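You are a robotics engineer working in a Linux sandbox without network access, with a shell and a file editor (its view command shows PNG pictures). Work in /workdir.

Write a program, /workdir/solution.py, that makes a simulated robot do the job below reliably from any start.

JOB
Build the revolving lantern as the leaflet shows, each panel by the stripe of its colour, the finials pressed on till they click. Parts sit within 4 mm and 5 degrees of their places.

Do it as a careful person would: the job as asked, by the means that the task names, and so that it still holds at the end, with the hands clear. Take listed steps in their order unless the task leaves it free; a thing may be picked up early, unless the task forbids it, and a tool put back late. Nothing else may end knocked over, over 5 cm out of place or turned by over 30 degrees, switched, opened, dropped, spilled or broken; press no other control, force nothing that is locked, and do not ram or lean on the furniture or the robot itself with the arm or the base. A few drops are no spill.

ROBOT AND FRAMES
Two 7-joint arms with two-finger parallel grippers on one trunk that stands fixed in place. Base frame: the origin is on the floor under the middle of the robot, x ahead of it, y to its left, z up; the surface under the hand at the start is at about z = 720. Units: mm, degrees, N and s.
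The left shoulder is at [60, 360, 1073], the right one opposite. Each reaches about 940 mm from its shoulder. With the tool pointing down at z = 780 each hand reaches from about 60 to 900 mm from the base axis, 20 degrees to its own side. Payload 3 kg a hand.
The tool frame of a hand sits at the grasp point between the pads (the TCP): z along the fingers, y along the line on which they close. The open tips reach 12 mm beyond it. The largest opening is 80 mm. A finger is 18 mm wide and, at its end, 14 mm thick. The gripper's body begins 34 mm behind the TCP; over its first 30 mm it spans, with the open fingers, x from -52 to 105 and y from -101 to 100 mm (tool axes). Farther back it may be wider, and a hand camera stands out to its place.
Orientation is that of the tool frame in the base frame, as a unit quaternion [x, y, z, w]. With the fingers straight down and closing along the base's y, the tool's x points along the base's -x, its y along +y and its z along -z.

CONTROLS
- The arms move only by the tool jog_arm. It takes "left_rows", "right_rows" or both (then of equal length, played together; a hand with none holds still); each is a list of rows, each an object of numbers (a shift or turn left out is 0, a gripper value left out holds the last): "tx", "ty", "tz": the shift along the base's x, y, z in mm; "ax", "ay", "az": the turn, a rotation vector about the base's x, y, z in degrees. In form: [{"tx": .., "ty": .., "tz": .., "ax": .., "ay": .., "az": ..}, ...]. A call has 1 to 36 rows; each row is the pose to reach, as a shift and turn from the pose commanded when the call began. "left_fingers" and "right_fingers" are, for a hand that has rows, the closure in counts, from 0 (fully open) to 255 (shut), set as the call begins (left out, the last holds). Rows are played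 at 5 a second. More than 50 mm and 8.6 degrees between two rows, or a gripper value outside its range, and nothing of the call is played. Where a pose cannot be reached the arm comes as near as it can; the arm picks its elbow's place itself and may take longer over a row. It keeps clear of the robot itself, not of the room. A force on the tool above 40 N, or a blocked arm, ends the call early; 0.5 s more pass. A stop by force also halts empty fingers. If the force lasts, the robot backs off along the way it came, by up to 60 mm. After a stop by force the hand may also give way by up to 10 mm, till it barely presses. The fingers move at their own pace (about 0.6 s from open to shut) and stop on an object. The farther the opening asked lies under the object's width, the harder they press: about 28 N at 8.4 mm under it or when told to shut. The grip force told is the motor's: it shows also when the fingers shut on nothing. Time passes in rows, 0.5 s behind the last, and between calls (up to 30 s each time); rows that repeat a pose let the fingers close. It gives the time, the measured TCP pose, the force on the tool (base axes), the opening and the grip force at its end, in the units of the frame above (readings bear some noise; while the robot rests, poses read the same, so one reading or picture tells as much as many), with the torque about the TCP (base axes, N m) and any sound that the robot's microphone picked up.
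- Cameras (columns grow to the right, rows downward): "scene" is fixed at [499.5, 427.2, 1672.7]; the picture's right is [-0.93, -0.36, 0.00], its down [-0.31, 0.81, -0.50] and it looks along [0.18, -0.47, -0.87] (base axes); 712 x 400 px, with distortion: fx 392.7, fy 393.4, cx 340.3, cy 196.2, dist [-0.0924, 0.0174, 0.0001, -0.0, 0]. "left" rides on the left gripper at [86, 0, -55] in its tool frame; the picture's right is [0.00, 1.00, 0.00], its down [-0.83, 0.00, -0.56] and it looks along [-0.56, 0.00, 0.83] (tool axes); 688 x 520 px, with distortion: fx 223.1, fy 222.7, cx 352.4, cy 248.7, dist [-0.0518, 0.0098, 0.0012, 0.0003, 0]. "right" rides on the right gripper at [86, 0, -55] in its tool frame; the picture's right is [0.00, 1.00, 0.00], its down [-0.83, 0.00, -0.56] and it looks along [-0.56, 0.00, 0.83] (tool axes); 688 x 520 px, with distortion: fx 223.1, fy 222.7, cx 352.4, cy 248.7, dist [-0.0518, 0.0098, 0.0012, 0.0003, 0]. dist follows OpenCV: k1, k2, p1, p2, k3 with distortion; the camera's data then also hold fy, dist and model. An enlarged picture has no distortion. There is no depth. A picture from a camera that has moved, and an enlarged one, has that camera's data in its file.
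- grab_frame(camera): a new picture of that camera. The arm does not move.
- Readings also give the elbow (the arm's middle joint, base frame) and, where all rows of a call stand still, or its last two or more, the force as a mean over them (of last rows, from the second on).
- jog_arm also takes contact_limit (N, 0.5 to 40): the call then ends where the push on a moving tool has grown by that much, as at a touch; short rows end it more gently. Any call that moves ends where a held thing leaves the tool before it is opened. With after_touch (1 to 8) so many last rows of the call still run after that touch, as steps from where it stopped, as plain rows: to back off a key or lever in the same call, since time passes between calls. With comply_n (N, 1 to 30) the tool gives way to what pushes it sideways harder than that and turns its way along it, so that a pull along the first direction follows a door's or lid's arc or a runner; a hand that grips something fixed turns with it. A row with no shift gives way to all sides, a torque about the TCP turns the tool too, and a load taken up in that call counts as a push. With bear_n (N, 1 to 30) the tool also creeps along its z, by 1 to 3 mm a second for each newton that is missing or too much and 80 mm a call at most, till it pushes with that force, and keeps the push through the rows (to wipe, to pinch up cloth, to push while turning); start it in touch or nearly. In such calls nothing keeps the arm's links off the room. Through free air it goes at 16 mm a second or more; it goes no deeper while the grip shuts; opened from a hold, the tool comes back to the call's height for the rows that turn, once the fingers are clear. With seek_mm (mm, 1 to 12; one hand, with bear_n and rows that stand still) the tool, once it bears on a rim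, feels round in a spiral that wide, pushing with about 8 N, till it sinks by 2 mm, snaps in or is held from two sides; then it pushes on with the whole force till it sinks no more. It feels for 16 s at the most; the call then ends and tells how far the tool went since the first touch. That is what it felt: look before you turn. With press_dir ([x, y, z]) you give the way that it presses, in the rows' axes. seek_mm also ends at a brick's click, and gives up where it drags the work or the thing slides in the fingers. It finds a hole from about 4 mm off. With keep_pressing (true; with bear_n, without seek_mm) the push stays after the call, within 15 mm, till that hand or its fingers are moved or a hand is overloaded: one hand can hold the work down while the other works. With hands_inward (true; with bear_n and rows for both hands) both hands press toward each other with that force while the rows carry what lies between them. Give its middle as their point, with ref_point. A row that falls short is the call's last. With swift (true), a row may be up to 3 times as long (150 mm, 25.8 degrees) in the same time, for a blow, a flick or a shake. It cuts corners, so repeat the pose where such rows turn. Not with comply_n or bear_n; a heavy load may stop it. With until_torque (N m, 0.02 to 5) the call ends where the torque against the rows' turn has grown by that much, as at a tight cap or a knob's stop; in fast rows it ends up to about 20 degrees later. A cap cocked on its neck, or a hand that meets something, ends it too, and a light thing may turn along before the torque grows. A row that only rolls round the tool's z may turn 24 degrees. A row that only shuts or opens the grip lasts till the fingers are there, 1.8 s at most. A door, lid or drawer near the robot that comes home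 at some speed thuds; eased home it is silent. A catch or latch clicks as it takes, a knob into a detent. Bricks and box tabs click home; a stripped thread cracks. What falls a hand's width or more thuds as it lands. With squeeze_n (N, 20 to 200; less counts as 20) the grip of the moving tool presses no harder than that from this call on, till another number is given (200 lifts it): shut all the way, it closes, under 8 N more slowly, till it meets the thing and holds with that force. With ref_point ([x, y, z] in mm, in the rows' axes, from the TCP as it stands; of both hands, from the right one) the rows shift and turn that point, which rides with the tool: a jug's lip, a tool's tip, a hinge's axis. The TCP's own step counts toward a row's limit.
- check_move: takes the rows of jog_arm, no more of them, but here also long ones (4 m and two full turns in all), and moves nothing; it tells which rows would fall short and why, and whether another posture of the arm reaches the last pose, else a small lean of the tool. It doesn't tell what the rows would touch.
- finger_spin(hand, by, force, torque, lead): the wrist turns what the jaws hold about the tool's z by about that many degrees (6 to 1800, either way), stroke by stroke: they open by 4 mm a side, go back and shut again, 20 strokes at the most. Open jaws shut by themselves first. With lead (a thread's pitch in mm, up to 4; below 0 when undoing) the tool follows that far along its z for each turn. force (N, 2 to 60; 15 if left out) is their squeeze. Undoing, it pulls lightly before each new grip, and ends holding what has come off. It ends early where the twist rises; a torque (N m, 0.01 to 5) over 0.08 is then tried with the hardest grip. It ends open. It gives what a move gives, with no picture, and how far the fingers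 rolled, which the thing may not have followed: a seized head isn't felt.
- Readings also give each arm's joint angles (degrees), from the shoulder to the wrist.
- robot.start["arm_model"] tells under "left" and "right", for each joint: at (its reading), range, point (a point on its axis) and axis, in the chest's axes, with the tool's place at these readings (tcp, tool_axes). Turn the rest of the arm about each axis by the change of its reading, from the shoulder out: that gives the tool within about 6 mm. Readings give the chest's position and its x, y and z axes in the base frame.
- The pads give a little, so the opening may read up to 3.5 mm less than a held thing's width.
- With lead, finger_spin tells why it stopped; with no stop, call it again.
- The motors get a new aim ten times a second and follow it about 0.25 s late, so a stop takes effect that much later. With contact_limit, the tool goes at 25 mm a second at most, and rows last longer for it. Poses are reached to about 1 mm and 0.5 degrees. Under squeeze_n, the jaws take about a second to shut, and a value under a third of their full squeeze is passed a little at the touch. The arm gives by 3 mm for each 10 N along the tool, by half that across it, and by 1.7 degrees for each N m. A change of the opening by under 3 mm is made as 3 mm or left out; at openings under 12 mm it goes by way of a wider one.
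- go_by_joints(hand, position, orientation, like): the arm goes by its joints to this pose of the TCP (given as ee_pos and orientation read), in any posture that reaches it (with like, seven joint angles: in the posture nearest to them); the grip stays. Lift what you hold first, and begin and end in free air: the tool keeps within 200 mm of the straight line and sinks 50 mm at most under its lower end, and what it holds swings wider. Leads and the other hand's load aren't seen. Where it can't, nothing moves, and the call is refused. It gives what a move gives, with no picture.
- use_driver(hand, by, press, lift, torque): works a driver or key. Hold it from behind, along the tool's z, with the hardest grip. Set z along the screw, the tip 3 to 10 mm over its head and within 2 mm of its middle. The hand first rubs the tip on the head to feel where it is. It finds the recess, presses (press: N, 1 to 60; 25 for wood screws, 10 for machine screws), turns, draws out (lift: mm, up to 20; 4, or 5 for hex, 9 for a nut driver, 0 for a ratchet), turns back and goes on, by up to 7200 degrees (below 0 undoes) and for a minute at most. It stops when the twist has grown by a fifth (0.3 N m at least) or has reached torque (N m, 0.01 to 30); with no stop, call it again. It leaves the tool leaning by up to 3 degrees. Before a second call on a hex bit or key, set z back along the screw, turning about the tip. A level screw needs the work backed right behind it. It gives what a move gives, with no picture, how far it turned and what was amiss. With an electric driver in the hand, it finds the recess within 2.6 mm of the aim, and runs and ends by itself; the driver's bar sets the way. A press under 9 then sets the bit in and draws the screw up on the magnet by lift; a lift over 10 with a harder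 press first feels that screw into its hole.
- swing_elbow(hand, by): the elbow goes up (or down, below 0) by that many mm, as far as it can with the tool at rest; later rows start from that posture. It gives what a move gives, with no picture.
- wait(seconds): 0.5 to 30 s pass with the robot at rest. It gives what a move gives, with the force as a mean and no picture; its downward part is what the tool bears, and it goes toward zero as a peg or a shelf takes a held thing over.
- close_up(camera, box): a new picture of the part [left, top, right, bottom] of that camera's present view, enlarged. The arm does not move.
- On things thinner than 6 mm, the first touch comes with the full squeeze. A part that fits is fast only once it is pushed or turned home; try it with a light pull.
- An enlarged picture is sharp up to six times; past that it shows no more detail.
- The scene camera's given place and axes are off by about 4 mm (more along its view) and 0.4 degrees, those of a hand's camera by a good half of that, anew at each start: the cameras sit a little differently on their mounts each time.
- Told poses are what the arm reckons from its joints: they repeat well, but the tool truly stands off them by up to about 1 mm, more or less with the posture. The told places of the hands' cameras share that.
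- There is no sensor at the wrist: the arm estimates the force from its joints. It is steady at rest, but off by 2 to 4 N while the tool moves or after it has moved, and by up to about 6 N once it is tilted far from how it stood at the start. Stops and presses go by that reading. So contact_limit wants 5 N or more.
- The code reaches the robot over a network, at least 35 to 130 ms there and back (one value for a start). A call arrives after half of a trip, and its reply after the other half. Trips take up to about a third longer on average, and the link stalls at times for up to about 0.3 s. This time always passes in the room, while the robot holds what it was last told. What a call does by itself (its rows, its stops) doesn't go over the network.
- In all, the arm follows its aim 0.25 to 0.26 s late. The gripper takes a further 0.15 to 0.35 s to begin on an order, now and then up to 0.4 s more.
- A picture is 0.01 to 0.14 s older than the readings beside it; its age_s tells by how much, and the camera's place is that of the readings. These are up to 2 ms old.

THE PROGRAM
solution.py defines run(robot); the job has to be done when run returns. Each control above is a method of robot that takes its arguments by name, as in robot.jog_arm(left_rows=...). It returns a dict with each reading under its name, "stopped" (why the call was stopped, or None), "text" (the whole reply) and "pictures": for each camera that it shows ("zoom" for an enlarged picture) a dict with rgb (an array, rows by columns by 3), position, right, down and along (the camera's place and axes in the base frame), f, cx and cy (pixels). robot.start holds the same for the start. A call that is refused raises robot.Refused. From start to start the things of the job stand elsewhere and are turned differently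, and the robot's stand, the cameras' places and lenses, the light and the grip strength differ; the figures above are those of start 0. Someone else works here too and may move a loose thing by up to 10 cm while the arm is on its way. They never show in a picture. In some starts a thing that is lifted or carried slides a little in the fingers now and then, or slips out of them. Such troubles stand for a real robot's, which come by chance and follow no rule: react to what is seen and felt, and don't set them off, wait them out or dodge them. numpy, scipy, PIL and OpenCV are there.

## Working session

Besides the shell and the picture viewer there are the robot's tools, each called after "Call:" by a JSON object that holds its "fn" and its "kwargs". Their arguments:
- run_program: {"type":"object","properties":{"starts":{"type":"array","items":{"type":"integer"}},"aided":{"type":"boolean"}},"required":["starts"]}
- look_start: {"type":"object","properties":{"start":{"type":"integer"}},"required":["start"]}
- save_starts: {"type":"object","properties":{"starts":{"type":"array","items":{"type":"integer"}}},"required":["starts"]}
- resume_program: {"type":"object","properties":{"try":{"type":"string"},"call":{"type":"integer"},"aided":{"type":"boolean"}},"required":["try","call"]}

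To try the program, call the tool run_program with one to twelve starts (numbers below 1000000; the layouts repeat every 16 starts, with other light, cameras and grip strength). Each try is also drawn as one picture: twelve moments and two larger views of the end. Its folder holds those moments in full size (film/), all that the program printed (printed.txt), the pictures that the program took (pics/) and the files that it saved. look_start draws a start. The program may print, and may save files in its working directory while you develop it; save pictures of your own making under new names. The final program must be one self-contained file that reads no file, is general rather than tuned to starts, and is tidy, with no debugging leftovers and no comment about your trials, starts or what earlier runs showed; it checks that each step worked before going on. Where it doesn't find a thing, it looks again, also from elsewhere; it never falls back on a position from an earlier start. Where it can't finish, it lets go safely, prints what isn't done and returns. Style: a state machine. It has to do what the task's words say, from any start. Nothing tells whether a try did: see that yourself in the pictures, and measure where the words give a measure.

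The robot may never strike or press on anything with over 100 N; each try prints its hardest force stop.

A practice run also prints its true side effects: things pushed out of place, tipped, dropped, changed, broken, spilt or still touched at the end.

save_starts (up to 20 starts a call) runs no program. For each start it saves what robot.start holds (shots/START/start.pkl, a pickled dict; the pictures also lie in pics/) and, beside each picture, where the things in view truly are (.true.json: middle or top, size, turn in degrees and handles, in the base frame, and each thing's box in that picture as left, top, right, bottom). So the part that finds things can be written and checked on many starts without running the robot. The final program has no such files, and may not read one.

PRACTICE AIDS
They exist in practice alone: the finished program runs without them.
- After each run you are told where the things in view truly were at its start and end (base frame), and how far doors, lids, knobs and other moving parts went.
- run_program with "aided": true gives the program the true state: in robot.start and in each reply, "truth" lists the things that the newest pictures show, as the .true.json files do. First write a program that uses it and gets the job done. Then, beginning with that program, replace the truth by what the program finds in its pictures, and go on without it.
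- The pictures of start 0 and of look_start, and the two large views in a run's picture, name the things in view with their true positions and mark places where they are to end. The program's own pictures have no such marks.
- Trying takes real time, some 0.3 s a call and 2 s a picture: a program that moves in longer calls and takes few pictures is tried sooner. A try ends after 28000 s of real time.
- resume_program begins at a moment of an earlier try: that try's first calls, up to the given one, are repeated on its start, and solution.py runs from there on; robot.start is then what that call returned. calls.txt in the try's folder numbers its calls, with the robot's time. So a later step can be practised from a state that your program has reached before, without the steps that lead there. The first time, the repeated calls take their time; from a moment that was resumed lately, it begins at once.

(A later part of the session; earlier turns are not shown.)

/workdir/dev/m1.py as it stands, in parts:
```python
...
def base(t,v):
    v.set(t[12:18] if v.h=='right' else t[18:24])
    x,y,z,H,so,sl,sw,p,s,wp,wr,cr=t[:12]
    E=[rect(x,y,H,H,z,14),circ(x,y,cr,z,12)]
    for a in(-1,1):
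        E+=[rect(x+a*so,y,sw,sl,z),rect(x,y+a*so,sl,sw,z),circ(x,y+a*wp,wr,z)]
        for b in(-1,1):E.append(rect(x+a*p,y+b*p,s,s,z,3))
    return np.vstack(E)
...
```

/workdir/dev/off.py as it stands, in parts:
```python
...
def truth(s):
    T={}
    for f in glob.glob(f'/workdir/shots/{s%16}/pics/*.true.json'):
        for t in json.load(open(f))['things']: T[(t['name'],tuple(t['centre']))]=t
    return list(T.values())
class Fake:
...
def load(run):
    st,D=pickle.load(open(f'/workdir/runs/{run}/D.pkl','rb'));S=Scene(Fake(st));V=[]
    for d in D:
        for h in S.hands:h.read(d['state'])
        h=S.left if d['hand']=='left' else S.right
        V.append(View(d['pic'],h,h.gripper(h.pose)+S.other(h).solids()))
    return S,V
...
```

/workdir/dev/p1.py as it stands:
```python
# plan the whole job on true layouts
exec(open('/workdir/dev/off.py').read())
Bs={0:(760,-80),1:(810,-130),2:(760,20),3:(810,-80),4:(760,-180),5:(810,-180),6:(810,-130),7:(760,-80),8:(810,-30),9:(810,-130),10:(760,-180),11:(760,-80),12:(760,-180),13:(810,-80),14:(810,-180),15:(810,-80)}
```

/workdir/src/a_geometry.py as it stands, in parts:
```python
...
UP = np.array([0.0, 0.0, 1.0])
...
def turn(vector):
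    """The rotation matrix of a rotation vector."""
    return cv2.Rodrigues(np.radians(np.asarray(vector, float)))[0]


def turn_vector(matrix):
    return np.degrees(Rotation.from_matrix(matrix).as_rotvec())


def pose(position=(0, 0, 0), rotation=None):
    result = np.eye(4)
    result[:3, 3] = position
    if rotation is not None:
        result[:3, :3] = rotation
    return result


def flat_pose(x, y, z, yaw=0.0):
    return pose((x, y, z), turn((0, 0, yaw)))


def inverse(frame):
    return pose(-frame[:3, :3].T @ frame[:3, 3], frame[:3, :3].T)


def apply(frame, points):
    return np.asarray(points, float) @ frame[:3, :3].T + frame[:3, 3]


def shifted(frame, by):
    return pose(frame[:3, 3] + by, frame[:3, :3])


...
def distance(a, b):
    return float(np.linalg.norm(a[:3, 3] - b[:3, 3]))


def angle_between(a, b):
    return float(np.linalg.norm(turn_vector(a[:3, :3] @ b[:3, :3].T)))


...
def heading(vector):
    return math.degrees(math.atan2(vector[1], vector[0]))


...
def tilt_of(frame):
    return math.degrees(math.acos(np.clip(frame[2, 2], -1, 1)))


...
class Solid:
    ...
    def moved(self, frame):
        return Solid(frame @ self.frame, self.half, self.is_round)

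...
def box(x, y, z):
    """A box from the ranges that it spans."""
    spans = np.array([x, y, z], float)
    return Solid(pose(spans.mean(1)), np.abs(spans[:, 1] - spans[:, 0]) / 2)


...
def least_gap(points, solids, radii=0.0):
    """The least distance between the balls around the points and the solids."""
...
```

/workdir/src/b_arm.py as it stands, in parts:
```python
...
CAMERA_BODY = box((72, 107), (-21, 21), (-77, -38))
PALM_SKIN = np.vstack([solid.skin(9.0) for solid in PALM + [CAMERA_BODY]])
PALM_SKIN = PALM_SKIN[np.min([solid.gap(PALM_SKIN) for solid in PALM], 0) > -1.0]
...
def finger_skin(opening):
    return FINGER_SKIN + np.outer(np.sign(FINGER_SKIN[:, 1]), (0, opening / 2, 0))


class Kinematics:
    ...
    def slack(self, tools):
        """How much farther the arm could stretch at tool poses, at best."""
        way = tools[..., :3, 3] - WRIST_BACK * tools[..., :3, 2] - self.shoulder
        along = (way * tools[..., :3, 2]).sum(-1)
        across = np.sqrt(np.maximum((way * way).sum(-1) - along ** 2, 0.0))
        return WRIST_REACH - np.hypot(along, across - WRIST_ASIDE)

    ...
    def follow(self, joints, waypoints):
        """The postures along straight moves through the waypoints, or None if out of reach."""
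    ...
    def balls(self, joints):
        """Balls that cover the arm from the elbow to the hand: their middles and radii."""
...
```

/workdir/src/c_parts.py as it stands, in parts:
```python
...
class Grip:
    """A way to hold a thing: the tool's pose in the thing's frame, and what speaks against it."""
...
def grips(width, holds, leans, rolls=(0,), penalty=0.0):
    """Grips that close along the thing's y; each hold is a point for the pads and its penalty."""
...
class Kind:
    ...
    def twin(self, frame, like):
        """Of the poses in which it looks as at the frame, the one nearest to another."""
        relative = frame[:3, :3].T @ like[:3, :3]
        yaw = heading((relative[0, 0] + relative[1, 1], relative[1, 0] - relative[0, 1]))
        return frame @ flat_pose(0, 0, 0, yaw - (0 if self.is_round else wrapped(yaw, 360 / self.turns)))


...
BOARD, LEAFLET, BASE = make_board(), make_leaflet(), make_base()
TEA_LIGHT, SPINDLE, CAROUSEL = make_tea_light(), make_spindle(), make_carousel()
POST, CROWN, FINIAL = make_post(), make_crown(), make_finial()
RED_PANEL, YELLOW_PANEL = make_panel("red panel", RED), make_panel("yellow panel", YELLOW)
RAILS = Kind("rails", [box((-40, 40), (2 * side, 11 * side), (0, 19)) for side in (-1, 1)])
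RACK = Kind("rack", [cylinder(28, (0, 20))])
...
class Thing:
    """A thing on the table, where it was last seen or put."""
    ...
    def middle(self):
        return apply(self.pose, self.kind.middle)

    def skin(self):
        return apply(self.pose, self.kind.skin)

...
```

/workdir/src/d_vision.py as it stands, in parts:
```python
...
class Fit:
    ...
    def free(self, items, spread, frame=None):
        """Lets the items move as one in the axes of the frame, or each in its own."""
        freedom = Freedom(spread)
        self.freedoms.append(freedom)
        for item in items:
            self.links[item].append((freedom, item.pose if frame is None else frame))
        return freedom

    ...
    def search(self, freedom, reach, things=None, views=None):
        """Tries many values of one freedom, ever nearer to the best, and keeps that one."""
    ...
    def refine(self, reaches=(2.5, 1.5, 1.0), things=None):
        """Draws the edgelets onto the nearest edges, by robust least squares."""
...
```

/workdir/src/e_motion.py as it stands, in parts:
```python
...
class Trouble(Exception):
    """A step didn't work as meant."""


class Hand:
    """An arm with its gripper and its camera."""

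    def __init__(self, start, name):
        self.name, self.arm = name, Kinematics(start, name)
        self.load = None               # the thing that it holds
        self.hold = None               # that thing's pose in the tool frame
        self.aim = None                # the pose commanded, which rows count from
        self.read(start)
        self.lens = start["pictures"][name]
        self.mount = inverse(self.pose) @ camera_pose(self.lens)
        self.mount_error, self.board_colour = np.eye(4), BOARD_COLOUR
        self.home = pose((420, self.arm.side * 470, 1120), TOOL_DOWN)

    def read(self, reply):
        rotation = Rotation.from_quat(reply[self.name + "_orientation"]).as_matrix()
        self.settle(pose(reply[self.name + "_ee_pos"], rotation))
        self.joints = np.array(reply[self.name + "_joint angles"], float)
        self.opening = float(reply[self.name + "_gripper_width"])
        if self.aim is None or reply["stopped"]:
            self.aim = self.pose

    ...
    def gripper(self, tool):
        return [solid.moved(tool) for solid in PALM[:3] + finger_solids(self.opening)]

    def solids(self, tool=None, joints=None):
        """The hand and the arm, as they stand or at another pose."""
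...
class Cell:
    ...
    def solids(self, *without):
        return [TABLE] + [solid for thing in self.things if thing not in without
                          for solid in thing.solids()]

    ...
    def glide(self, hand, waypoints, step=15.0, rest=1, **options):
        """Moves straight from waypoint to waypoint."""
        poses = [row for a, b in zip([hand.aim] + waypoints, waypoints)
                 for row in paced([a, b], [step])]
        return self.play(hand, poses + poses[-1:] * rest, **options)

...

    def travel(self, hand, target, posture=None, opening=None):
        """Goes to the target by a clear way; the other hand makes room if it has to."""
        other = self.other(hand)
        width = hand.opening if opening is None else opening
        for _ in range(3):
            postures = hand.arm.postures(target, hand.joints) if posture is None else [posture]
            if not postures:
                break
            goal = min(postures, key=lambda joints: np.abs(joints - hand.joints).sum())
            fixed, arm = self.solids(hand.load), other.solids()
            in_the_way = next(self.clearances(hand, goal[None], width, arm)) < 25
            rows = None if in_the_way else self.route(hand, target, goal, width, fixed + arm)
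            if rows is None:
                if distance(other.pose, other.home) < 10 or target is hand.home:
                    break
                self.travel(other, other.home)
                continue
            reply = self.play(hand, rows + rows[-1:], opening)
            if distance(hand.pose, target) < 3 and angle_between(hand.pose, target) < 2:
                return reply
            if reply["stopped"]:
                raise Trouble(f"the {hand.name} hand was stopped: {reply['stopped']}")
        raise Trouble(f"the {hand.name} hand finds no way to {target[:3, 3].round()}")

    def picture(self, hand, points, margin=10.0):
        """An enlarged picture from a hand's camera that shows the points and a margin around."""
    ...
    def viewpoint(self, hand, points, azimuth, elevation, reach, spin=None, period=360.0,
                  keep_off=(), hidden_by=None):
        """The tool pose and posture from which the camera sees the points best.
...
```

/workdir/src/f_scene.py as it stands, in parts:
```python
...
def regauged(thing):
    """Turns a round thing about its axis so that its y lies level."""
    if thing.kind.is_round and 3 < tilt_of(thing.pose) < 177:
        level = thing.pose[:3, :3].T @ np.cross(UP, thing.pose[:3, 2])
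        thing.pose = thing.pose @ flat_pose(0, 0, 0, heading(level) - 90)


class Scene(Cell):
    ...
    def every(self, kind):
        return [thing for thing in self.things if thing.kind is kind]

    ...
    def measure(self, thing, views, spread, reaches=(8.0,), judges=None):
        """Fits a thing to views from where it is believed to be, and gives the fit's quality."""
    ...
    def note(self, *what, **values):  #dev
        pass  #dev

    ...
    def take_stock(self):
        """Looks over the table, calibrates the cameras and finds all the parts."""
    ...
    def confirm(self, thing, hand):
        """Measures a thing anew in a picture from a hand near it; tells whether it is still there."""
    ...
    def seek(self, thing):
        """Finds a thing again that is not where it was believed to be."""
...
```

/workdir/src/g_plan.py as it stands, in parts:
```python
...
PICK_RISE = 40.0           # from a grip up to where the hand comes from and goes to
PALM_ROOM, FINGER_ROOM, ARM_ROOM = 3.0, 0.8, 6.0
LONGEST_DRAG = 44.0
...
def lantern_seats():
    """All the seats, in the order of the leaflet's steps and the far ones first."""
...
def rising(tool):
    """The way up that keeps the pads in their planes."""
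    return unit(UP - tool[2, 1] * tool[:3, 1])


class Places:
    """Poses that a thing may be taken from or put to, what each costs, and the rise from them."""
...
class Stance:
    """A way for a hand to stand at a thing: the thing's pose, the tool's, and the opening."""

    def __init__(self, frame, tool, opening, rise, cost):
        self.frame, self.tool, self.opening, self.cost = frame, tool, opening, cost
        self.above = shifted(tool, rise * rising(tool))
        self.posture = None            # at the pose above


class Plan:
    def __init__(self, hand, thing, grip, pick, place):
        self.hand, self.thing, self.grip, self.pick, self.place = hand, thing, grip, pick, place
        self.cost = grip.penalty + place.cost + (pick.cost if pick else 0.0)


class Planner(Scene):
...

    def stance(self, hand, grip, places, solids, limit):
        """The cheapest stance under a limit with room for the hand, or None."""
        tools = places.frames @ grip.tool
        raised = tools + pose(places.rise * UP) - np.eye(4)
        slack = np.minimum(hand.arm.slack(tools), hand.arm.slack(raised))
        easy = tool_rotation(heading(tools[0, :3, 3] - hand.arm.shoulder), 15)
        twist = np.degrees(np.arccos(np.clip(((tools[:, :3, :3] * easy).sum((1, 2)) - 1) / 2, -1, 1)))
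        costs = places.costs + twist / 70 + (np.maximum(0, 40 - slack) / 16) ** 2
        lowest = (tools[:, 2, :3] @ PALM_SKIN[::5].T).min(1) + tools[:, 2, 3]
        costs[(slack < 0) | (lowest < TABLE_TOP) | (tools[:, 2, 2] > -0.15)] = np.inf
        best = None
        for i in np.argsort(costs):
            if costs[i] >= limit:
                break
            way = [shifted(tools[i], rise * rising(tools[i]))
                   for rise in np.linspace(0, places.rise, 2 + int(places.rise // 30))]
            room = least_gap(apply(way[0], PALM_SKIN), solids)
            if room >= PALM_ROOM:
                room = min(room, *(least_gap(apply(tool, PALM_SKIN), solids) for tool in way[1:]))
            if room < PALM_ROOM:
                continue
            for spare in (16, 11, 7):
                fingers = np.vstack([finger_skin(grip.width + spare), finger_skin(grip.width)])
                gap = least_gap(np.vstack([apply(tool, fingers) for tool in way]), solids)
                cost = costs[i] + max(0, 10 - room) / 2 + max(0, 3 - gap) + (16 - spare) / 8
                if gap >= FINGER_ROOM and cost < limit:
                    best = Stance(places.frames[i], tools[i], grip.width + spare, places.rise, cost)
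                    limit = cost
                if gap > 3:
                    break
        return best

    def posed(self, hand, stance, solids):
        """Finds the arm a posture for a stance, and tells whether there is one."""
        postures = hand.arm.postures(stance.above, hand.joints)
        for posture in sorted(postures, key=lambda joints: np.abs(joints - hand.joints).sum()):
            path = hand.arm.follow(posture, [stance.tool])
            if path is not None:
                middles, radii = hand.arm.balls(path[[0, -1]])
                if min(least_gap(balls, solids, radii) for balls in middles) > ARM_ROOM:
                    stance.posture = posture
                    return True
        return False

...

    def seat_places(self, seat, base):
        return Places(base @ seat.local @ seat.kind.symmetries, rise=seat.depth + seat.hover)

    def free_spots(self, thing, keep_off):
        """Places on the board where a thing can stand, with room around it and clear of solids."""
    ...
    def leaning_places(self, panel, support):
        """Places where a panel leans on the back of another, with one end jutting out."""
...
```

```bash
cd /workdir && cat > src/h_skills.py <<'E'
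# ----------------------------------------------------------------------------------------------
# Skills: gripping, measuring a held part against its seat, steering it, and letting go.
# ----------------------------------------------------------------------------------------------
TOUCH = 7.0                # N; the push at which a guarded move ends
PRESS = 33.0               # N; the most that a finial is pressed with


class Builder(Planner):
    """The planner, the lantern's seats and the single moves of the work."""

    def __init__(self, robot):
        super().__init__(robot)
        self.seats = lantern_seats()

    def lantern(self):
        return [self.base] + [seat.thing for seat in self.seats if seat.thing]

    def loose(self, kind):
        return [thing for thing in self.every(kind) if thing not in self.lantern()]

    def set_fingers(self, hand, opening):
        self.play(hand, [hand.aim], opening)

    def holds(self, hand):
        """Whether the fingers are still as far apart as when they took their load."""
        return hand.opening > hand.grip_width - min(4.0, 0.6 * hand.grip_width)

    def grip(self, hand, thing, grip, tool):
        """Comes down on a thing with open fingers and closes them on it."""
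        above, opening = shifted(tool, 14 * rising(tool)), hand.opening
        self.glide(hand, [above, tool], step=8.0, contact_limit=TOUCH + 1)
        if distance(hand.pose, tool) > 2.5:
            raise Trouble(f"the fingers met something on the way to a {thing.kind.name}")
        self.set_fingers(hand, 0.0)
        self.note("grip", thing, width=hand.opening, off=hand.pose[:3, 3] - tool[:3, 3])  #dev
        if not max(0.5, grip.width - 5) < hand.opening < grip.width + 4:
            self.set_fingers(hand, opening)
            raise Trouble(f"the fingers didn't close on a {thing.kind.name}")
        hand.load, hand.hold, hand.grip_width = thing, inverse(grip.tool), hand.opening
        thing.views, thing.support = [], None

    def rise(self, hand, by, way=None):
        self.glide(hand, [shifted(hand.aim, by * (rising(hand.aim) if way is None else way))],
                   step=8.0, rest=0, contact_limit=2 * TOUCH)

    def let_go(self, hand, opening):
        self.set_fingers(hand, opening)
        hand.load = hand.hold = None
        self.rise(hand, PICK_RISE)

    def post_watcher(self, hand, points, lowest):
        """Brings the other hand to look at the points along the fingers' closing line.

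        It leaves room for the hand to go down to the lowest pose. Gives the hands that see them."""
        watcher, path = self.other(hand), hand.arm.follow(hand.joints, [lowest])
        keep_off = hand.solids() + (hand.solids(lowest, path[-1]) if path is not None else [])
        top = shifted(hand.pose, 25 * UP)
        keep_off += hand.gripper(top) + [CAMERA_BODY.moved(top)] + [
            solid for solid in (hand.load.solids() if hand.load else [])]
        hidden_by = self.solids(hand.load) + hand.solids()
        found = self.viewpoint(watcher, points, heading(hand.pose[:3, 1]), 35, 230, period=180,
                               keep_off=keep_off, hidden_by=hidden_by)
        try:
            if found and distance(found[0], watcher.aim) > 0:
                self.travel(watcher, *found, may_displace=False)
        except NoWay:
            found = None
        return [hand, watcher] if found else [hand]

    def gauge(self, thing, seat, lookers, holder=None):
        """Measures a part and the lantern around its seat in the same pictures.

        The lantern is placed as the first of the lookers reckons it. Gives the part's quality."""
        near = [guide.thing for guide in seat.guides] + self.every(CROWN) * (seat.kind is FINIAL)
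        mouth = apply(seat.entry(self.base.pose), seat.kind.skin * (1, 1, 0))
        views = [self.picture(hand, np.vstack([mouth, thing.skin()]), 34) for hand in lookers]
        before, frame = self.base.pose, pose(mouth.mean(0))
        fit = Fit(views, [thing, self.base] + near, self.solids(thing, self.base, *near))
        whole = fit.free([self.base] + near + [thing] * (holder is None), (1.2, 1.2, 0.6, 0.1, 0.1, 0.5), frame)
        for other in near:
            fit.free([other], (0.3, 0.3, 0.3, 0.5, 0.5, 1.0 if other.kind is CROWN else 2.0))
        fit.search(whole, 3.0, [self.base] + near, views[:1])
        for view in views[1:]:
            fit.search(fit.free([view], (1.3, 1.3, 1.3, 0.08, 0.08, 0.08), frame), 4.0, [self.base] + near, [view])
        if holder:
            play = 1.5 if thing.kind.is_round else 0.6
            own = fit.free([thing], (2.0, 0.6, 2.0, play, 2.5, play), holder.pose)
        else:
            own = fit.free([thing], (1.5, 1.5, 1.5, 1.5, 1.5, 2.0), pose(thing.middle()))
        fit.search(own, 5.0, [thing])
        fit.refine()
        for _ in range(2):
            if fit.quality(thing) < GOOD_FIT + 0.08:
                own.spread = own.spread * (2.2, 1.3, 2.2, 1.3, 2.2, 1.3)
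                for reach in (16.0, 7.0):
                    fit.search(own, reach, [thing])
                fit.refine()
        for other in self.lantern():
            if other not in fit.things:
                other.pose = self.base.pose @ inverse(before) @ other.pose
        quality, frame_quality = fit.quality(thing), max(fit.quality(other) for other in [self.base] + near)
        self.note("gauge", thing, views=views, things=fit.things, q=quality, fq=frame_quality, own=own.value, whole=whole.value[[0, 1, 2, 5]])  #dev
        if frame_quality < GOOD_FIT:
            raise LanternMoved("the lantern isn't where it was")
        if holder:
            holder.hold = inverse(holder.pose) @ thing.pose
        return quality

    def steer(self, hand, goal, **options):
        """Brings the held part to a pose, turning it only if its tilt or yaw is truly off."""
        thing = hand.load
        goal = thing.kind.twin(goal, thing.pose)
        if angle_between(goal, thing.pose) > 0.55:
            target = goal @ inverse(thing.pose) @ hand.aim
        else:
            target = shifted(hand.aim, goal[:3, 3] - thing.pose[:3, 3])
        return self.glide(hand, [target], **options)

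    def slide(self, hand, position, **options):
        """Shifts the held part's origin to a position without turning it."""
        return self.glide(hand, [shifted(hand.aim, position - hand.load.pose[:3, 3])], **options)

    def depth_in(self, thing, seat):
        """How far the highest point of a part's underside is past its seat's entry."""
        underside = apply(thing.pose, thing.kind.skin * (1, 1, 0))
        return seat.entry(self.base.pose)[2, 3] - underside[:, 2].max()

    def misfit(self, seat, thing):
        """How far a part is from its place: in mm at its middle, and in degrees."""
        place = seat.kind.twin(self.base.pose @ seat.local, thing.pose)
        return (float(np.linalg.norm(apply(place, seat.kind.middle) - thing.middle())),
                angle_between(place, thing.pose))


E
cat > src/i_job.py <<'E'
# ----------------------------------------------------------------------------------------------
# The job as a state machine. Each state is a method that gives the next state.
# ----------------------------------------------------------------------------------------------
MOST_TROUBLES = 6          # in a row, with nothing achieved between them
ENTRY_TRIES = 5


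class Job(Builder):
    def __init__(self, robot):
        super().__init__(robot)
        self.task = None               # the plan that is being carried out
        self.seat = None               # where it leads; None if the thing is only put aside
        self.lookers = []
        self.origin = None             # where the base stood at first
        self.site = None               # where the lantern is built
        self.trouble, self.troubles, self.tries = None, 0, 0

    def run(self):
        state = self.survey
        while state:
            self.note("state", name=state.__name__)  #dev
            try:
                state = state()
            except Trouble as trouble:
                print(f"Trouble: {trouble}.")
                self.trouble, self.troubles = trouble, self.troubles + 1
                if state == self.finish:
                    return
                state = self.recover if self.troubles <= MOST_TROUBLES else self.finish

    def survey(self):
        self.take_stock()
        self.origin = self.base.pose
        self.site = self.best_site()
        return self.choose

    def best_site(self):
        """Where the base has to stand for the panels to be in reach: as near its place as may be."""
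        sites = []
        for drag in np.linspace(0, LONGEST_DRAG, 4):
            site = shifted(self.origin, (-drag, 0, 0))
            frame = [Thing(seat.kind, site @ seat.local) for seat in self.seats if seat.step in (4, 5)]
            self.things += frame
            plans = [self.cheapest([(panel, seat) for panel in self.every(seat.kind)], site)[0]
                     for seat in self.seats if seat.kind in PANELS]
            del self.things[-len(frame):]
            worst = max(plan.cost if plan else np.inf for plan in plans)
            self.note("site", drag=drag, worst=worst)  #dev
            sites.append((worst + 0.05 * drag + 2.0 * (drag > 0), -drag, site))
            if worst < 7:
                break
        return min(sites, key=lambda entry: entry[:2])[2]

    def cheapest(self, pairs, base):
        """The cheapest plan for any pair of a thing and a seat, and that seat."""
        best, chosen = None, None
        for thing, seat in pairs:
            plan = self.plan(thing, self.seat_places(seat, base), best.cost - 0.5 if best else np.inf)
            if plan:
                best, chosen = plan, seat
        return best, chosen

    def footprint(self):
        """The room that the lantern takes, from where the base stands to where it is to stand."""
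        block = box((-80, 80), (-80, 80), (0, 185))
        return [block.moved(frame) for frame in (self.base.pose, self.site, self.origin)]

    def choose(self):
        """Decides what is to be moved next, and how."""
        empty = [seat for seat in self.seats if not seat.thing]
        self.seat, self.tries = None, 0
        if not empty:
            return self.push_back
        to_drag = len(empty) == len(self.seats) and distance(self.base.pose, self.site) > 8
        in_the_way = [thing for thing in self.loose(FINIAL)
                      if tilt_of(thing.pose) > 20 or least_gap(thing.skin(), self.footprint()) < 39]
        in_the_way += [thing for kind in (TEA_LIGHT, CAROUSEL) for thing in self.loose(kind)
                       if to_drag and least_gap(thing.skin(), self.footprint()) < 8]
        for thing in sorted(in_the_way, key=lambda thing: tilt_of(thing.pose)):
            spots = self.free_spots(thing, self.footprint())
            self.task = spots and self.plan(thing, spots)
            if self.task:
                return self.approach
        if to_drag:
            self.task = self.plan(self.base, Places(self.site @ self.base.kind.symmetries[:1]))
            if self.task:
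                return self.approach
        supports = [thing.support for thing in self.things]
        for seat in [seat for seat in empty if seat.step == empty[0].step]:
            parts = [thing for thing in self.loose(seat.kind) if thing not in supports]
            self.task, self.seat = self.cheapest([(thing, seat) for thing in parts], self.base.pose)
            if self.task:
                return self.approach
        return self.unblock

    def unblock(self):
        """Plans to lean a panel that bars the way to the next part against another panel."""
        seat = next(seat for seat in self.seats if not seat.thing)
        panels = [panel for kind in PANELS for panel in self.loose(kind) if not panel.support]
        panels = [panel for panel in panels if panel not in [thing.support for thing in self.things]]
        places = self.seat_places(seat, self.base.pose)
        for count, part in itertools.product((1, 2), self.loose(seat.kind)):
            near = sorted(panels, key=lambda panel: least_gap(part.skin(), panel.solids()))
            for barring in itertools.combinations(near, count):
                if not self.plan(part, places, without=barring):
                    continue
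                others = [panel for panel in panels if panel not in barring]
                for support in sorted(others, key=lambda panel: distance(panel.pose, barring[0].pose)):
                    spots = self.leaning_places(barring[0], support)
                    self.task = spots and self.plan(barring[0], spots)
                    if self.task:
                        self.task.support = support
                        return self.approach
        raise Trouble(f"no {seat.kind.name} can be brought to its place")

    def approach(self):
        """Brings the hand over the thing and makes sure that the thing is still there."""
        hand, thing, pick = self.task.hand, self.task.thing, self.task.pick
        self.note("task", thing, plan=self.task)  #dev
        self.travel(hand, pick.above, pick.posture, pick.opening)
        if not self.confirm(thing, hand):
            self.seek(thing)
            return self.choose
        tool = thing.kind.twin(thing.pose, pick.frame) @ self.task.grip.tool
        if distance(tool, pick.tool) > 3.5 or angle_between(tool, pick.tool) > 4:
            thing.views = []
            return self.choose
        pick.tool = tool
        return self.grasp

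    def grasp(self):
        task = self.task
        self.grip(task.hand, task.thing, task.grip, task.pick.tool)
        if task.thing is self.base:
            return self.drag
        self.rise(task.hand, PICK_RISE)
        return self.carry

    def drag(self):
        """Draws the base, held by the wall between its wells, to the site."""
        hand = self.task.hand
        self.slide(hand, np.r_[self.site[:2, 3], self.base.pose[2, 3]], step=4.0, contact_limit=25)
        self.let_go(hand, self.task.place.opening)
        if not self.confirm(self.base, hand):
            raise LanternMoved("the base didn't follow the hand")
        return self.choose

    def carry(self):
        hand, place = self.task.hand, self.task.place
        self.travel(hand, place.above, place.posture)
        if not self.holds(hand):
            raise Trouble(f"a {hand.load.kind.name} slipped out")
        if not self.seat:
            return self.set_down
        entry = self.seat.entry(self.base.pose)
        points = apply(entry, self.seat.kind.skin[::1 + len(self.seat.kind.skin) // 24] * (1, 1, 0.3) + 3 * UP)
        self.lookers = self.post_watcher(hand, points, place.tool)
        return self.line_up

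    def set_down(self):
        """Puts a thing aside and sees how it has come to stand."""
        hand, thing, place = self.task.hand, self.task.thing, self.task.place
        self.glide(hand, [shifted(place.tool, 10 * UP)], step=10.0, rest=0, contact_limit=TOUCH)
        self.glide(hand, [place.tool], step=2.5, contact_limit=TOUCH)
        self.let_go(hand, place.opening)
        thing.support = self.task.support
        if not thing.support:
            thing.pose = flat_pose(*thing.pose[:2, 3], BOARD_TOP)
        view = self.picture(hand, thing.skin(), 30)
        spread = (2, 2, 0.5, 2, 2, 2) if thing.support else (4, 4, 0.3, 0.3, 0.3, 1)
        quality = self.measure(thing, [view], spread, (8.0, 4.0))
        self.note("aside", thing, views=[view], q=quality, off=thing.pose[:3, 3] - place.frame[:3, 3])  #dev
        if quality < GOOD_FIT + 0.15 * (thing.kind is FINIAL):
            self.seek(thing)
        else:
            thing.views, self.troubles = [view], 0
        return self.choose

    def sight(self):
        if self.gauge(self.task.thing, self.seat, self.lookers, self.task.hand) < GOOD_FIT:
            raise Trouble(f"the {self.seat.kind.name} isn't in the hand as it should be")

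    def line_up(self):
        """Steers the part, by what the cameras see, to just over its seat."""
        hand, thing = self.task.hand, self.task.thing
        for height in (6.5, 3.5):
            self.sight()
            entry = self.seat.entry(self.base.pose)
            over = thing.pose[2, 3] - entry[2, 3]
            if over > height + 8 or angle_between(thing.kind.twin(entry, thing.pose), thing.pose) > 2:
                self.steer(hand, shifted(entry, max(over - 1.5, height + 4) * UP), step=5.0)
            self.steer(hand, shifted(entry, height * UP), step=5.0, contact_limit=TOUCH)
        for height in (2.3, 1.1):
            self.slide(hand, entry[:3, 3] + height * UP)
        self.note("lined", off=thing.pose[:3, 3] - entry[:3, 3], turn=turn_vector(thing.kind.twin(entry, thing.pose)[:3, :3] @ thing.pose[:3, :3].T))  #dev
        return self.enter

    def enter(self):
        """Lowers the part a little way into its seat, and backs out if it doesn't go in."""
        hand, thing = self.task.hand, self.task.thing
        entry, sink = self.seat.entry(self.base.pose), min(5.0, self.seat.depth - 1.5)
        reply = self.slide(hand, entry[:3, 3] - sink * UP, step=1.3, contact_limit=TOUCH)
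        self.sight()
        depth = self.depth_in(thing, self.seat)
        self.note("enter", depth=depth, reply=reply)  #dev
        if depth > sink - 2.6:
            return self.press if thing.kind is FINIAL else self.lower
        self.rise(hand, 11.0, UP)
        self.tries += 1
        if self.tries >= ENTRY_TRIES:
            raise Trouble(f"a {thing.kind.name} doesn't go into its seat")
        return self.line_up

    def lower(self):
        hand, thing = self.task.hand, self.task.thing
        bottom = self.seat.entry(self.base.pose)[:3, 3] - (self.seat.depth - 0.2) * UP
        if thing.pose[2, 3] > bottom[2] + 10:
            self.slide(hand, bottom + 6 * UP, step=4.0, rest=0, contact_limit=TOUCH + 2)
        reply = self.slide(hand, bottom, step=1.5, contact_limit=TOUCH)
        self.note("lower", left=thing.pose[:3, 3] - bottom, reply=reply)  #dev
        return self.release

    def press(self):
        hand = self.task.hand
        bottom = self.seat.entry(self.base.pose)[:3, 3] - (self.seat.depth + 12) * UP
        reply = self.slide(hand, bottom, step=1.2, contact_limit=PRESS)
        self.note("press", left=hand.load.pose[:3, 3] - bottom - 12 * UP, reply=reply)  #dev
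        self.slide(hand, bottom + 12.5 * UP)
        return self.release

    def release(self):
        self.let_go(self.task.hand, self.task.place.opening)
        return self.inspect

    def inspect(self):
        thing, seat = self.task.thing, self.seat
        quality = self.gauge(thing, seat, self.lookers)
        off, turned = self.misfit(seat, thing)
        self.note("inspect", thing, off=off, turned=turned, at=(inverse(self.base.pose) @ thing.pose)[:3, 3])  #dev
        if quality < GOOD_FIT:
            self.seek(thing)
        if quality < GOOD_FIT or off > 30.0 or turned > 40.0:
            raise Trouble(f"a {thing.kind.name} doesn't sit in its place")
        seat.thing, self.troubles = thing, 0
        return self.choose

    def recover(self):
        """Gets clear after a trouble, and finds out where the things are."""
        if not self.site is not None:
            return self.survey
        return self.finish

    def push_back(self):
        return self.finish

    def finish(self):
        """Lets go, takes the hands away and tells what isn't done."""
        for hand in self.hands:
            if not hand.load:
                self.travel(hand, hand.home)
        missing = [seat.kind.name for seat in self.seats if not seat.thing]
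        print("Not in place: " + ", ".join(missing) + "." if missing else "The lantern is built.")


def run(robot):
    Job(robot).run()
E
python - <<'E'
p='/workdir/src/e_motion.py';s=open(p).read()
s=s.replace('''    """A step didn't work as meant."""
''','''    """A step didn't work as meant."""


class NoWay(Trouble):
    """A hand can't get to where it is wanted."""


class LanternMoved(Trouble):
    """The base isn't where it was believed to be."""
''')
s=s.replace('''        self.aim = None  ''','''        self.grip_width = 0.0          # the opening when it took that thing
        self.aim = None  ''')
s=s.replace("def travel(self, hand, target, posture=None, opening=None):","def travel(self, hand, target, posture=None, opening=None, may_displace=True):")
s=s.replace("if distance(other.pose, other.home) < 10 or target is hand.home:","if distance(other.pose, other.home) < 10 or not may_displace:")
s=s.replace("self.travel(other, other.home)","self.travel(other, other.home, may_displace=False)")
s=s.replace('raise Trouble(f"the {hand.name} hand finds no way','raise NoWay(f"the {hand.name} hand finds no way')
open(p,'w').write(s)
p='/workdir/src/g_plan.py';s=open(p).read()
s=s.replace('''(pick.cost if pick else 0.0)
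''','''(pick.cost if pick else 0.0)
        self.support = None            # what the thing is to lean on
''')
open(p,'w').write(s)
E
cat >> dev/p1.py <<'E'
NAMES={'post':POST,'light':TEA_LIGHT,'carousel':CAROUSEL,'spindle':SPINDLE,'crown':CROWN,'finial':FINIAL}
def true_job(s):
    st=pickle.load(open(f'/workdir/shots/{s}/start.pkl','rb'));J=Job(Fake(st));B=np.array([*Bs[s],732.])
    J.base=Thing(BASE,pose(B));J.board=Thing(BOARD,pose(B+(-41,0,-12)));J.things=[J.base,J.board,Thing(LEAFLET,pose(B+(140,15,-12)))]
    rng=np.random.default_rng(s)
    for t in truth(s):
        n=t['name'].split();k=NAMES.get(n[-1]);c=np.array(t['centre'],float)
        if k in(TEA_LIGHT,CAROUSEL,FINIAL):
            d=np.array([-1,0,0.]) if c[0]-B[0]<-195 and (c[1]-B[1]>-425) else np.array([0,-1,0.])
            if k is FINIAL:d=turn((0,0,rng.uniform(0,360)))@d;c[2]=740.3 if t['tilt'] else 744.5
            R=turn(t['tilt']*np.cross(UP,d));th=Thing(k,pose(c-R@k.middle,R));regauged(th);J.things.append(th)
    while len(J.every(FINIAL))<4:
        y=max((-90,-30,30,90),key=lambda y:min(abs(f.middle()[1]-B[1]-y) for f in J.every(FINIAL)))
        J.things.append(Thing(FINIAL,pose(B+(-125,y,0))@turn4(rng.uniform(0,360))@FINIAL.rests[1]))
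    for y in(200,250,300,350,400):J.things+=[Thing(POST if y<400 else SPINDLE,pose(B+(-145,y,0))),Thing(RACK,pose(B+(-145,y,0)))]
    J.things.append(Thing(CROWN,pose(B+(0,270,8))))
    for k,x,y in((YELLOW_PANEL,-43,-225),(RED_PANEL,22,-225),(RED_PANEL,-43,-362),(YELLOW_PANEL,22,-362)):
        f=flat_pose(*B+(x,y,0),90);J.things+=[Thing(k,f@pose(rotation=turn((rng.choice([-2,2]),0,0)))),Thing(RAILS,f)]
    return J,B
def turn4(a):return flat_pose(0,0,0,a)
def desc(J,p,B):
    sl=lambda st:min(p.hand.arm.slack(st.tool),p.hand.arm.slack(st.above))
    return '%s %s c%.0f(%.0f %.0f) sl%.0f/%.0f'%(p.thing.kind.name[:5],p.hand.name[0],p.cost,p.pick.cost,p.place.cost,sl(p.pick),sl(p.place))
if __name__=='__main__':
  for s in map(int,sys.argv[1:]):
    J,B=true_job(s);t0=time.time();J.origin=J.base.pose;out=[]
    J.note=lambda *a,**k:out.append('drag%.0f:%.1f'%(k['drag'],k['worst'])) if a[0]=='site' else None
    J.site=J.best_site();out.append('%.0fs'%(time.time()-t0))
    try:
      while True:
        t1=time.time();st=J.choose()
        if st==J.unblock:st=st()
        if st==J.push_back:break
        p=J.task;th=p.thing;th.pose=p.place.frame;th.support=p.support
        if J.seat:J.seat.thing=th
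        elif th.kind is FINIAL:tl=tilt_of(th.pose);th.pose=flat_pose(*th.pose[:2,3],732);out.append('[%d %d t%.0f]'%(*(th.pose[:2,3]-B[:2]),tl))
        if p.cost>9 or not J.seat or time.time()-t1>10:out.append(desc(J,p,B)+' %.0fs;'%(time.time()-t1))
    except Trouble as e:out.append('FAIL '+str(e))
    print(s,*out,'total %.0fs'%(time.time()-t0),flush=True)
E
(python dev/p1.py 0 3 > a.txt 2>&1 &) ; timeout 500 python dev/p1.py 2 9 2>&1; cat a.txt
```

```text
2 drag0:inf drag15:9.8 drag29:6.3 3s [-181 -210 t0] finia r c1(0 1) sl106/243 0s; [-181 130 t19] finia l c18(2 10) sl129/238 11s; [-181 -10 t8] finia r c12(1 5) sl149/136 11s; base l c1(0 0) sl42/68 3s; FAIL no finial can be brought to its place total 138s
9 drag0:inf drag15:inf drag29:9.1 drag44:5.9 4s [-181 130 t0] finia r c2(0 2) sl112/118 1s; [-181 -160 t0] finia r c3(0 2) sl137/216 1s; [-181 20 t8] finia r c13(2 6) sl146/237 4s; [-61 400 t8] finia l c15(3 6) sl48/77 8s; base r c1(0 0) sl37/78 0s; tea l r c13(9 1) sl3/116 2s; FAIL no carousel can be brought to its place total 28s
0 drag0:6.4 1s [-181 30 t8] finia l c10(2 3) sl140/106 11s; [-181 -90 t19] finia r c17(2 9) sl159/249 6s; [-181 100 t19] finia l c17(2 9) sl43/224 7s; tea l r c12(10 0) sl3/54 6s; total 42s
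3 drag0:inf drag15:inf drag29:inf drag44:7.6 4s [-181 -160 t8] finia r c11(2 4) sl193/247 9s; [-181 130 t14] finia r c12(3 5) sl214/165 6s; [-181 -220 t19] finia r c19(1 12) sl49/286 7s; [-181 -30 t19] finia r c20(2 12) sl59/179 7s; base r c2(0 0) sl47/87 0s; red p r c5(1 1) sl36/114 9s; tea l r c9(4 2) sl20/40 2s; FAIL no tea light can be brought to its place total 52s
```

```bash
cd /workdir && cat > dev/p2.py <<'E'
__name__='x'
exec(open('/workdir/dev/p1.py').read())
for s,k,si in((9,CAROUSEL,3),(3,TEA_LIGHT,0),(5,TEA_LIGHT,0),(6,CAROUSEL,3),(12,CAROUSEL,3),(8,TEA_LIGHT,0),(4,TEA_LIGHT,0)):
    J,B=true_job(s);J.base.pose=shifted(J.base.pose,(-44,0,0));th=max(J.every(k),key=lambda t:t.pose[0,3]-t.pose[1,3]/10);P=J.every(RED_PANEL)+J.every(YELLOW_PANEL)
    P.sort(key=lambda p:least_gap(th.skin(),p.solids())+distance(p.pose,th.pose)/1e3)
    print(s,th.pose[:3,3]-B,[(p.pose[:2,3]-B[:2]).tolist() for p in P])
    for n in range(5):
        p=J.plan(th,J.seat_places(J.seats[si],J.base.pose),without=P[:n])
        if p:print('  ',n,desc(J,p,B),'z',p.pick.tool[:3,2]*10,'x',p.pick.tool[:3,0]*10)
E
python dev/p2.py
```

```text
9 [  95. -347.    0.] [[22.0, -362.0], [-43.0, -362.0], [22.0, -225.0], [-43.0, -225.0]]
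   1 carou r c6(4 0) sl37/166 z [ 5.6 -3.2 -7.7] x [-6.6  3.8 -6.4]
   2 carou r c3(1 0) sl29/150 z [ 4.9 -0.9 -8.7] x [-8.5  1.5 -5. ]
   3 carou r c3(1 0) sl29/150 z [ 4.9 -0.9 -8.7] x [-8.5  1.5 -5. ]
   4 carou r c3(1 0) sl29/150 z [ 4.9 -0.9 -8.7] x [-8.5  1.5 -5. ]
3 [ 104.9 -402.     0.5] [[22.0, -362.0], [-43.0, -362.0], [22.0, -225.0], [-43.0, -225.0]]
   2 tea l r c12(5 3) sl12/38 z [ 6.   2.2 -7.7] x [7.2 2.6 6.4]
   3 tea l r c12(5 3) sl12/38 z [ 6.   2.2 -7.7] x [7.2 2.6 6.4]
   4 tea l r c12(5 3) sl12/38 z [ 6.   2.2 -7.7] x [7.2 2.6 6.4]
5 [  88.9 -252.     0.5] [[22.0, -225.0], [22.0, -362.0], [-43.0, -225.0], [-43.0, -362.0]]
   1 tea l r c12(7 2) sl5/39 z [ 3.2  1.2 -9.4] x [8.8 3.2 3.4]
   2 tea l r c9(3 3) sl29/38 z [ 4.9 -0.9 -8.7] x [ 8.5 -1.5  5. ]
   3 tea l r c8(5 1) sl10/118 z [ 3.4  0.  -9.4] x [-9.4  0.  -3.4]
   4 tea l r c8(5 1) sl10/118 z [ 3.4  0.  -9.4] x [-9.4  0.  -3.4]
6 [  88. -306.    0.] [[22.0, -362.0], [22.0, -225.0], [-43.0, -362.0], [-43.0, -225.0]]
   0 carou r c6(4 0) sl19/126 z [ 3.4  0.  -9.4] x [-9.4  0.  -3.4]
   1 carou r c5(3 0) sl20/126 z [ 3.4 -0.6 -9.4] x [-9.3  1.6 -3.4]
   2 carou r c3(1 0) sl27/150 z [ 3.8 -3.2 -8.7] x [-6.6  5.6 -5. ]
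   3 carou r c2(0 0) sl38/150 z [ 4.9  0.9 -8.7] x [-8.5 -1.5 -5. ]
   4 carou r c2(0 0) sl41/150 z [ 4.9 -0.9 -8.7] x [-8.5  1.5 -5. ]
12 [  78. -222.    0.] [[22.0, -225.0], [-43.0, -225.0], [22.0, -362.0], [-43.0, -362.0]]
   0 carou r c3(2 0) sl21/119 z [  0.   0. -10.] x [-10.   0.   0.]
   1 carou r c2(1 0) sl43/155 z [ 1.1 -1.3 -9.8] x [-6.3  7.5 -1.7]
   2 carou r c1(0 0) sl54/155 z [ 1.7  0.  -9.8] x [-9.8  0.  -1.7]
   3 carou r c1(0 0) sl54/155 z [ 1.7  0.  -9.8] x [-9.8  0.  -1.7]
   4 carou r c1(0 0) sl54/155 z [ 1.7  0.  -9.8] x [-9.8  0.  -1.7]
8 [  82.9 -140.     0.5] [[22.0, -225.0], [-43.0, -225.0], [22.0, -362.0], [-43.0, -362.0]]
   1 tea l r c10(6 1) sl2/68 z [ 3.4  0.  -9.4] x [-9.4  0.  -3.4]
   2 tea l r c10(3 3) sl27/43 z [ 6.4  0.  -7.7] x [ 7.7 -0.   6.4]
   3 tea l r c10(3 3) sl27/43 z [ 6.4  0.  -7.7] x [ 7.7 -0.   6.4]
   4 tea l r c10(3 3) sl27/43 z [ 6.4  0.  -7.7] x [ 7.7 -0.   6.4]
4 [  71.9 -241.     0.5] [[22.0, -225.0], [-43.0, -225.0], [22.0, -362.0], [-43.0, -362.0]]
   1 tea l r c3(2 0) sl20/107 z [  0.   0. -10.] x [-8.7 -5.   0. ]
   2 tea l r c2(0 0) sl50/139 z [ 1.7  0.3 -9.8] x [-9.7 -1.7 -1.7]
   3 tea l r c2(0 0) sl51/139 z [ 1.7  0.  -9.8] x [-9.8  0.  -1.7]
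   4 tea l r c2(0 0) sl51/139 z [ 1.7  0.  -9.8] x [-9.8  0.  -1.7]
```

```bash
cd /workdir && python - <<'E'
p='/workdir/src/g_plan.py';s=open(p).read()
s=s.replace('''    def __init__(self, frame, tool, opening, rise, cost):
        self.frame, self.tool, self.opening, self.cost = frame, tool, opening, cost
        self.above = shifted(tool, rise * rising(tool))
''','''    def __init__(self, places, index, tool, opening, cost):
        self.index, self.frame = index, places.frames[index]
        self.tool, self.opening, self.cost = tool, opening, cost
        self.above = shifted(tool, places.rise * rising(tool))
''')
s=s.replace('''    def stance(self, hand, grip, places, solids, limit):
        """The cheapest stance under a limit with room for the hand, or None."""''','''    def stance(self, hand, grip, places, solids, limit, barred):
        """The cheapest stance under a limit with room for the hand, or None.

        The places with the barred indices are left out, and those without room are added to them."""''')
s=s.replace('''        best = None
        for i in np.argsort(costs):''','''        costs[barred] = np.inf
        best = None
        for i in np.argsort(costs):''')
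s=s.replace('''            if room < PALM_ROOM:
                continue
''','''            if room < PALM_ROOM:
                barred.append(i)
                continue
''')
s=s.replace("best = Stance(places.frames[i], tools[i], grip.width + spare, places.rise, cost)","best = Stance(places, i, tools[i], grip.width + spare, cost)")
a=s.index('    def posed');b=s.index('    def seat_places')
s=s[:a]+'''    def posed(self, hand, stance, solids, barred):
        """Finds the arm a posture for a stance, or else bars it; tells whether there is one."""
        postures = hand.arm.postures(stance.above, hand.joints)
        for posture in sorted(postures, key=lambda joints: np.abs(joints - hand.joints).sum()):
            path = hand.arm.follow(posture, [stance.tool])
            if path is not None:
                middles, radii = hand.arm.balls(path[[0, -1]])
                if min(least_gap(balls, solids, radii) for balls in middles) > ARM_ROOM:
                    stance.posture = posture
                    return True
        barred.append(stance.index)
        return False

    def plan(self, thing, places, limit=np.inf, without=()):
        """The cheapest plan under a limit to take a thing and bring it to one of the places."""
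        solids, best = self.solids(thing, *without), None
        starts = Places(thing.pose @ thing.kind.symmetries)
        for grip, hand in itertools.product(thing.kind.grips, self.hands):
            no_picks, no_places = [], []
            while len(no_places) < 300:
                left = limit - grip.penalty
                pick = self.stance(hand, grip, starts, solids, left, no_picks)
                place = pick and self.stance(hand, grip, places, solids, left - pick.cost, no_places)
                if not place:
                    break
                if self.posed(hand, pick, solids, no_picks) and self.posed(hand, place, solids, no_places):
                    best = Plan(hand, thing, grip, pick, place)
                    limit = best.cost - 0.3
                    break
        return best

    def replan(self, plan, places):
        """The plan for a thing that is in the hand already, as it sits there, or None."""
        hand, solids, barred = plan.hand, self.solids(plan.thing), []
        grip = Grip(inverse(hand.hold), plan.grip.width, 0.0)
        while place := self.stance(hand, grip, places, solids, np.inf, barred):
            if self.posed(hand, place, solids, barred):
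                return Plan(hand, plan.thing, grip, None, place)
        return None

'''+s[b:]
open(p,'w').write(s)
E
cat > dev/p3.py <<'E'
__name__='x'
exec(open('/workdir/dev/p1.py').read())
J,B=true_job(9);J.base.pose=shifted(J.base.pose,(-44,0,0));P=J.every(RED_PANEL)+J.every(YELLOW_PANEL)
p=P[3]
for sup in P[:3]:
    sp=J.leaning_places(p,sup);print(sup.pose[:2,3]-B[:2],sp and sp.frames[:,:3,3]-B)
    if sp:pl=J.plan(p,sp);print(pl and desc(J,pl,B))
E
python dev/p3.py; python dev/p2.py | head -12
```

```text
[  22. -225.] None
[ -43. -362.] None
[ -43. -225.] None
9 [  95. -347.    0.] [[22.0, -362.0], [-43.0, -362.0], [22.0, -225.0], [-43.0, -225.0]]
   1 carou r c7(5 0) sl24/150 z [ 4.3 -2.5 -8.7] x [-7.5  4.3 -5. ]
   2 carou r c3(1 0) sl29/150 z [ 4.9 -0.9 -8.7] x [-8.5  1.5 -5. ]
   3 carou r c3(1 0) sl29/150 z [ 4.9 -0.9 -8.7] x [-8.5  1.5 -5. ]
   4 carou r c3(1 0) sl29/150 z [ 4.9 -0.9 -8.7] x [-8.5  1.5 -5. ]
3 [ 104.9 -402.     0.5] [[22.0, -362.0], [-43.0, -362.0], [22.0, -225.0], [-43.0, -225.0]]
   2 tea l r c12(5 3) sl12/38 z [ 6.   2.2 -7.7] x [7.2 2.6 6.4]
   3 tea l r c12(5 3) sl12/38 z [ 6.   2.2 -7.7] x [7.2 2.6 6.4]
   4 tea l r c12(5 3) sl12/38 z [ 6.   2.2 -7.7] x [7.2 2.6 6.4]
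5 [  88.9 -252.     0.5] [[22.0, -225.0], [22.0, -362.0], [-43.0, -225.0], [-43.0, -362.0]]
   1 tea l r c12(7 2) sl5/39 z [ 3.2  1.2 -9.4] x [8.8 3.2 3.4]
   2 tea l r c9(3 3) sl29/38 z [ 4.9 -0.9 -8.7] x [ 8.5 -1.5  5. ]
```

```bash
cd /workdir && cat > dev/p3.py <<'E'
__name__='x'
exec(open('/workdir/dev/p1.py').read())
for s in (3,5,8,0):
  J,B=true_job(s);J.base.pose=shifted(J.base.pose,(-44,0,0));P=J.every(RED_PANEL)+J.every(YELLOW_PANEL)
  th=max(J.every(TEA_LIGHT),key=lambda t:t.pose[0,3]-t.pose[1,3]/10);h=J.right
  P.sort(key=lambda p:least_gap(th.skin(),p.solids())+distance(p.pose,th.pose)/1e3)
  solids=J.solids(th,*P[:s>0]);res=[]
  for g in grips(35,[((0,0,16),0),((-5,0,19),0),((0,0,19),0)],(15,20,25,30,35,40),(0,-10,10,-20,20)):
    tools=th.pose@th.kind.symmetries@g.tool
    for t,sl in zip(tools,h.arm.slack(tools)):
        if sl<0:continue
        pg=least_gap(apply(t,PALM_SKIN),solids);fg=least_gap(apply(t,finger_skin(42)),solids)
        if pg<2 or fg<0.8:continue
        for q in h.arm.postures(t):
            m,r=h.arm.balls(q);gs=[least_gap(m[0][i:i+1],solids,r[i]) for i in range(len(r))]
            res.append((min(min(gs),pg+3),int(np.argmin(gs)),pg,sl,t[:3,2]*10,t[:3,0]*10,t[2,1]*57))
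  for r in sorted(res,key=lambda r:-r[0])[:3]:print(s,*[np.round(x,1) for x in r])
E
python dev/p3.py
```

```text
3 7.2 10 18.4 1.4 [ 4.2  0.7 -9.1] [8.9 1.6 4.2] -0.0
3 6.6 10 5.2 1.4 [ 4.2  0.7 -9.1] [-8.9 -1.6 -4.2] 0.0
3 6.3 10 18.4 0.0 [ 4.2  1.6 -8.9] [ 9.1 -0.7  4.2] -9.9
5 20.5 9 17.5 9.6 [ 3.  -0.7 -9.5] [8.9 3.7 2.5] 9.9
5 18.9 9 15.9 5.7 [ 3.1 -0.2 -9.5] [8.1 5.2 2.5] 9.9
5 18.5 9 15.5 9.7 [ 3.1 -0.2 -9.5] [8.1 5.2 2.5] 9.9
8 25.1 10 22.9 1.8 [ 3.4  0.  -9.4] [ 9.4 -0.   3.4] -0.0
8 21.3 11 20.5 3.2 [ 3.4  0.6 -9.4] [9.3 1.6 3.4] -0.0
8 20.9 10 18.8 3.9 [ 4.2 -0.7 -9.1] [ 8.9 -1.6  4.2] -0.0
0 7.3 4 4.3 2.0 [ 0.7  3.  -9.5] [ 3.7 -8.9 -2.5] -9.9
0 7.3 4 4.3 2.5 [ 0.7  3.  -9.5] [ 3.7 -8.9 -2.5] -9.9
0 6.6 4 3.6 2.5 [ 1.   3.7 -9.3] [ 2.2 -9.2 -3.4] -9.9
```

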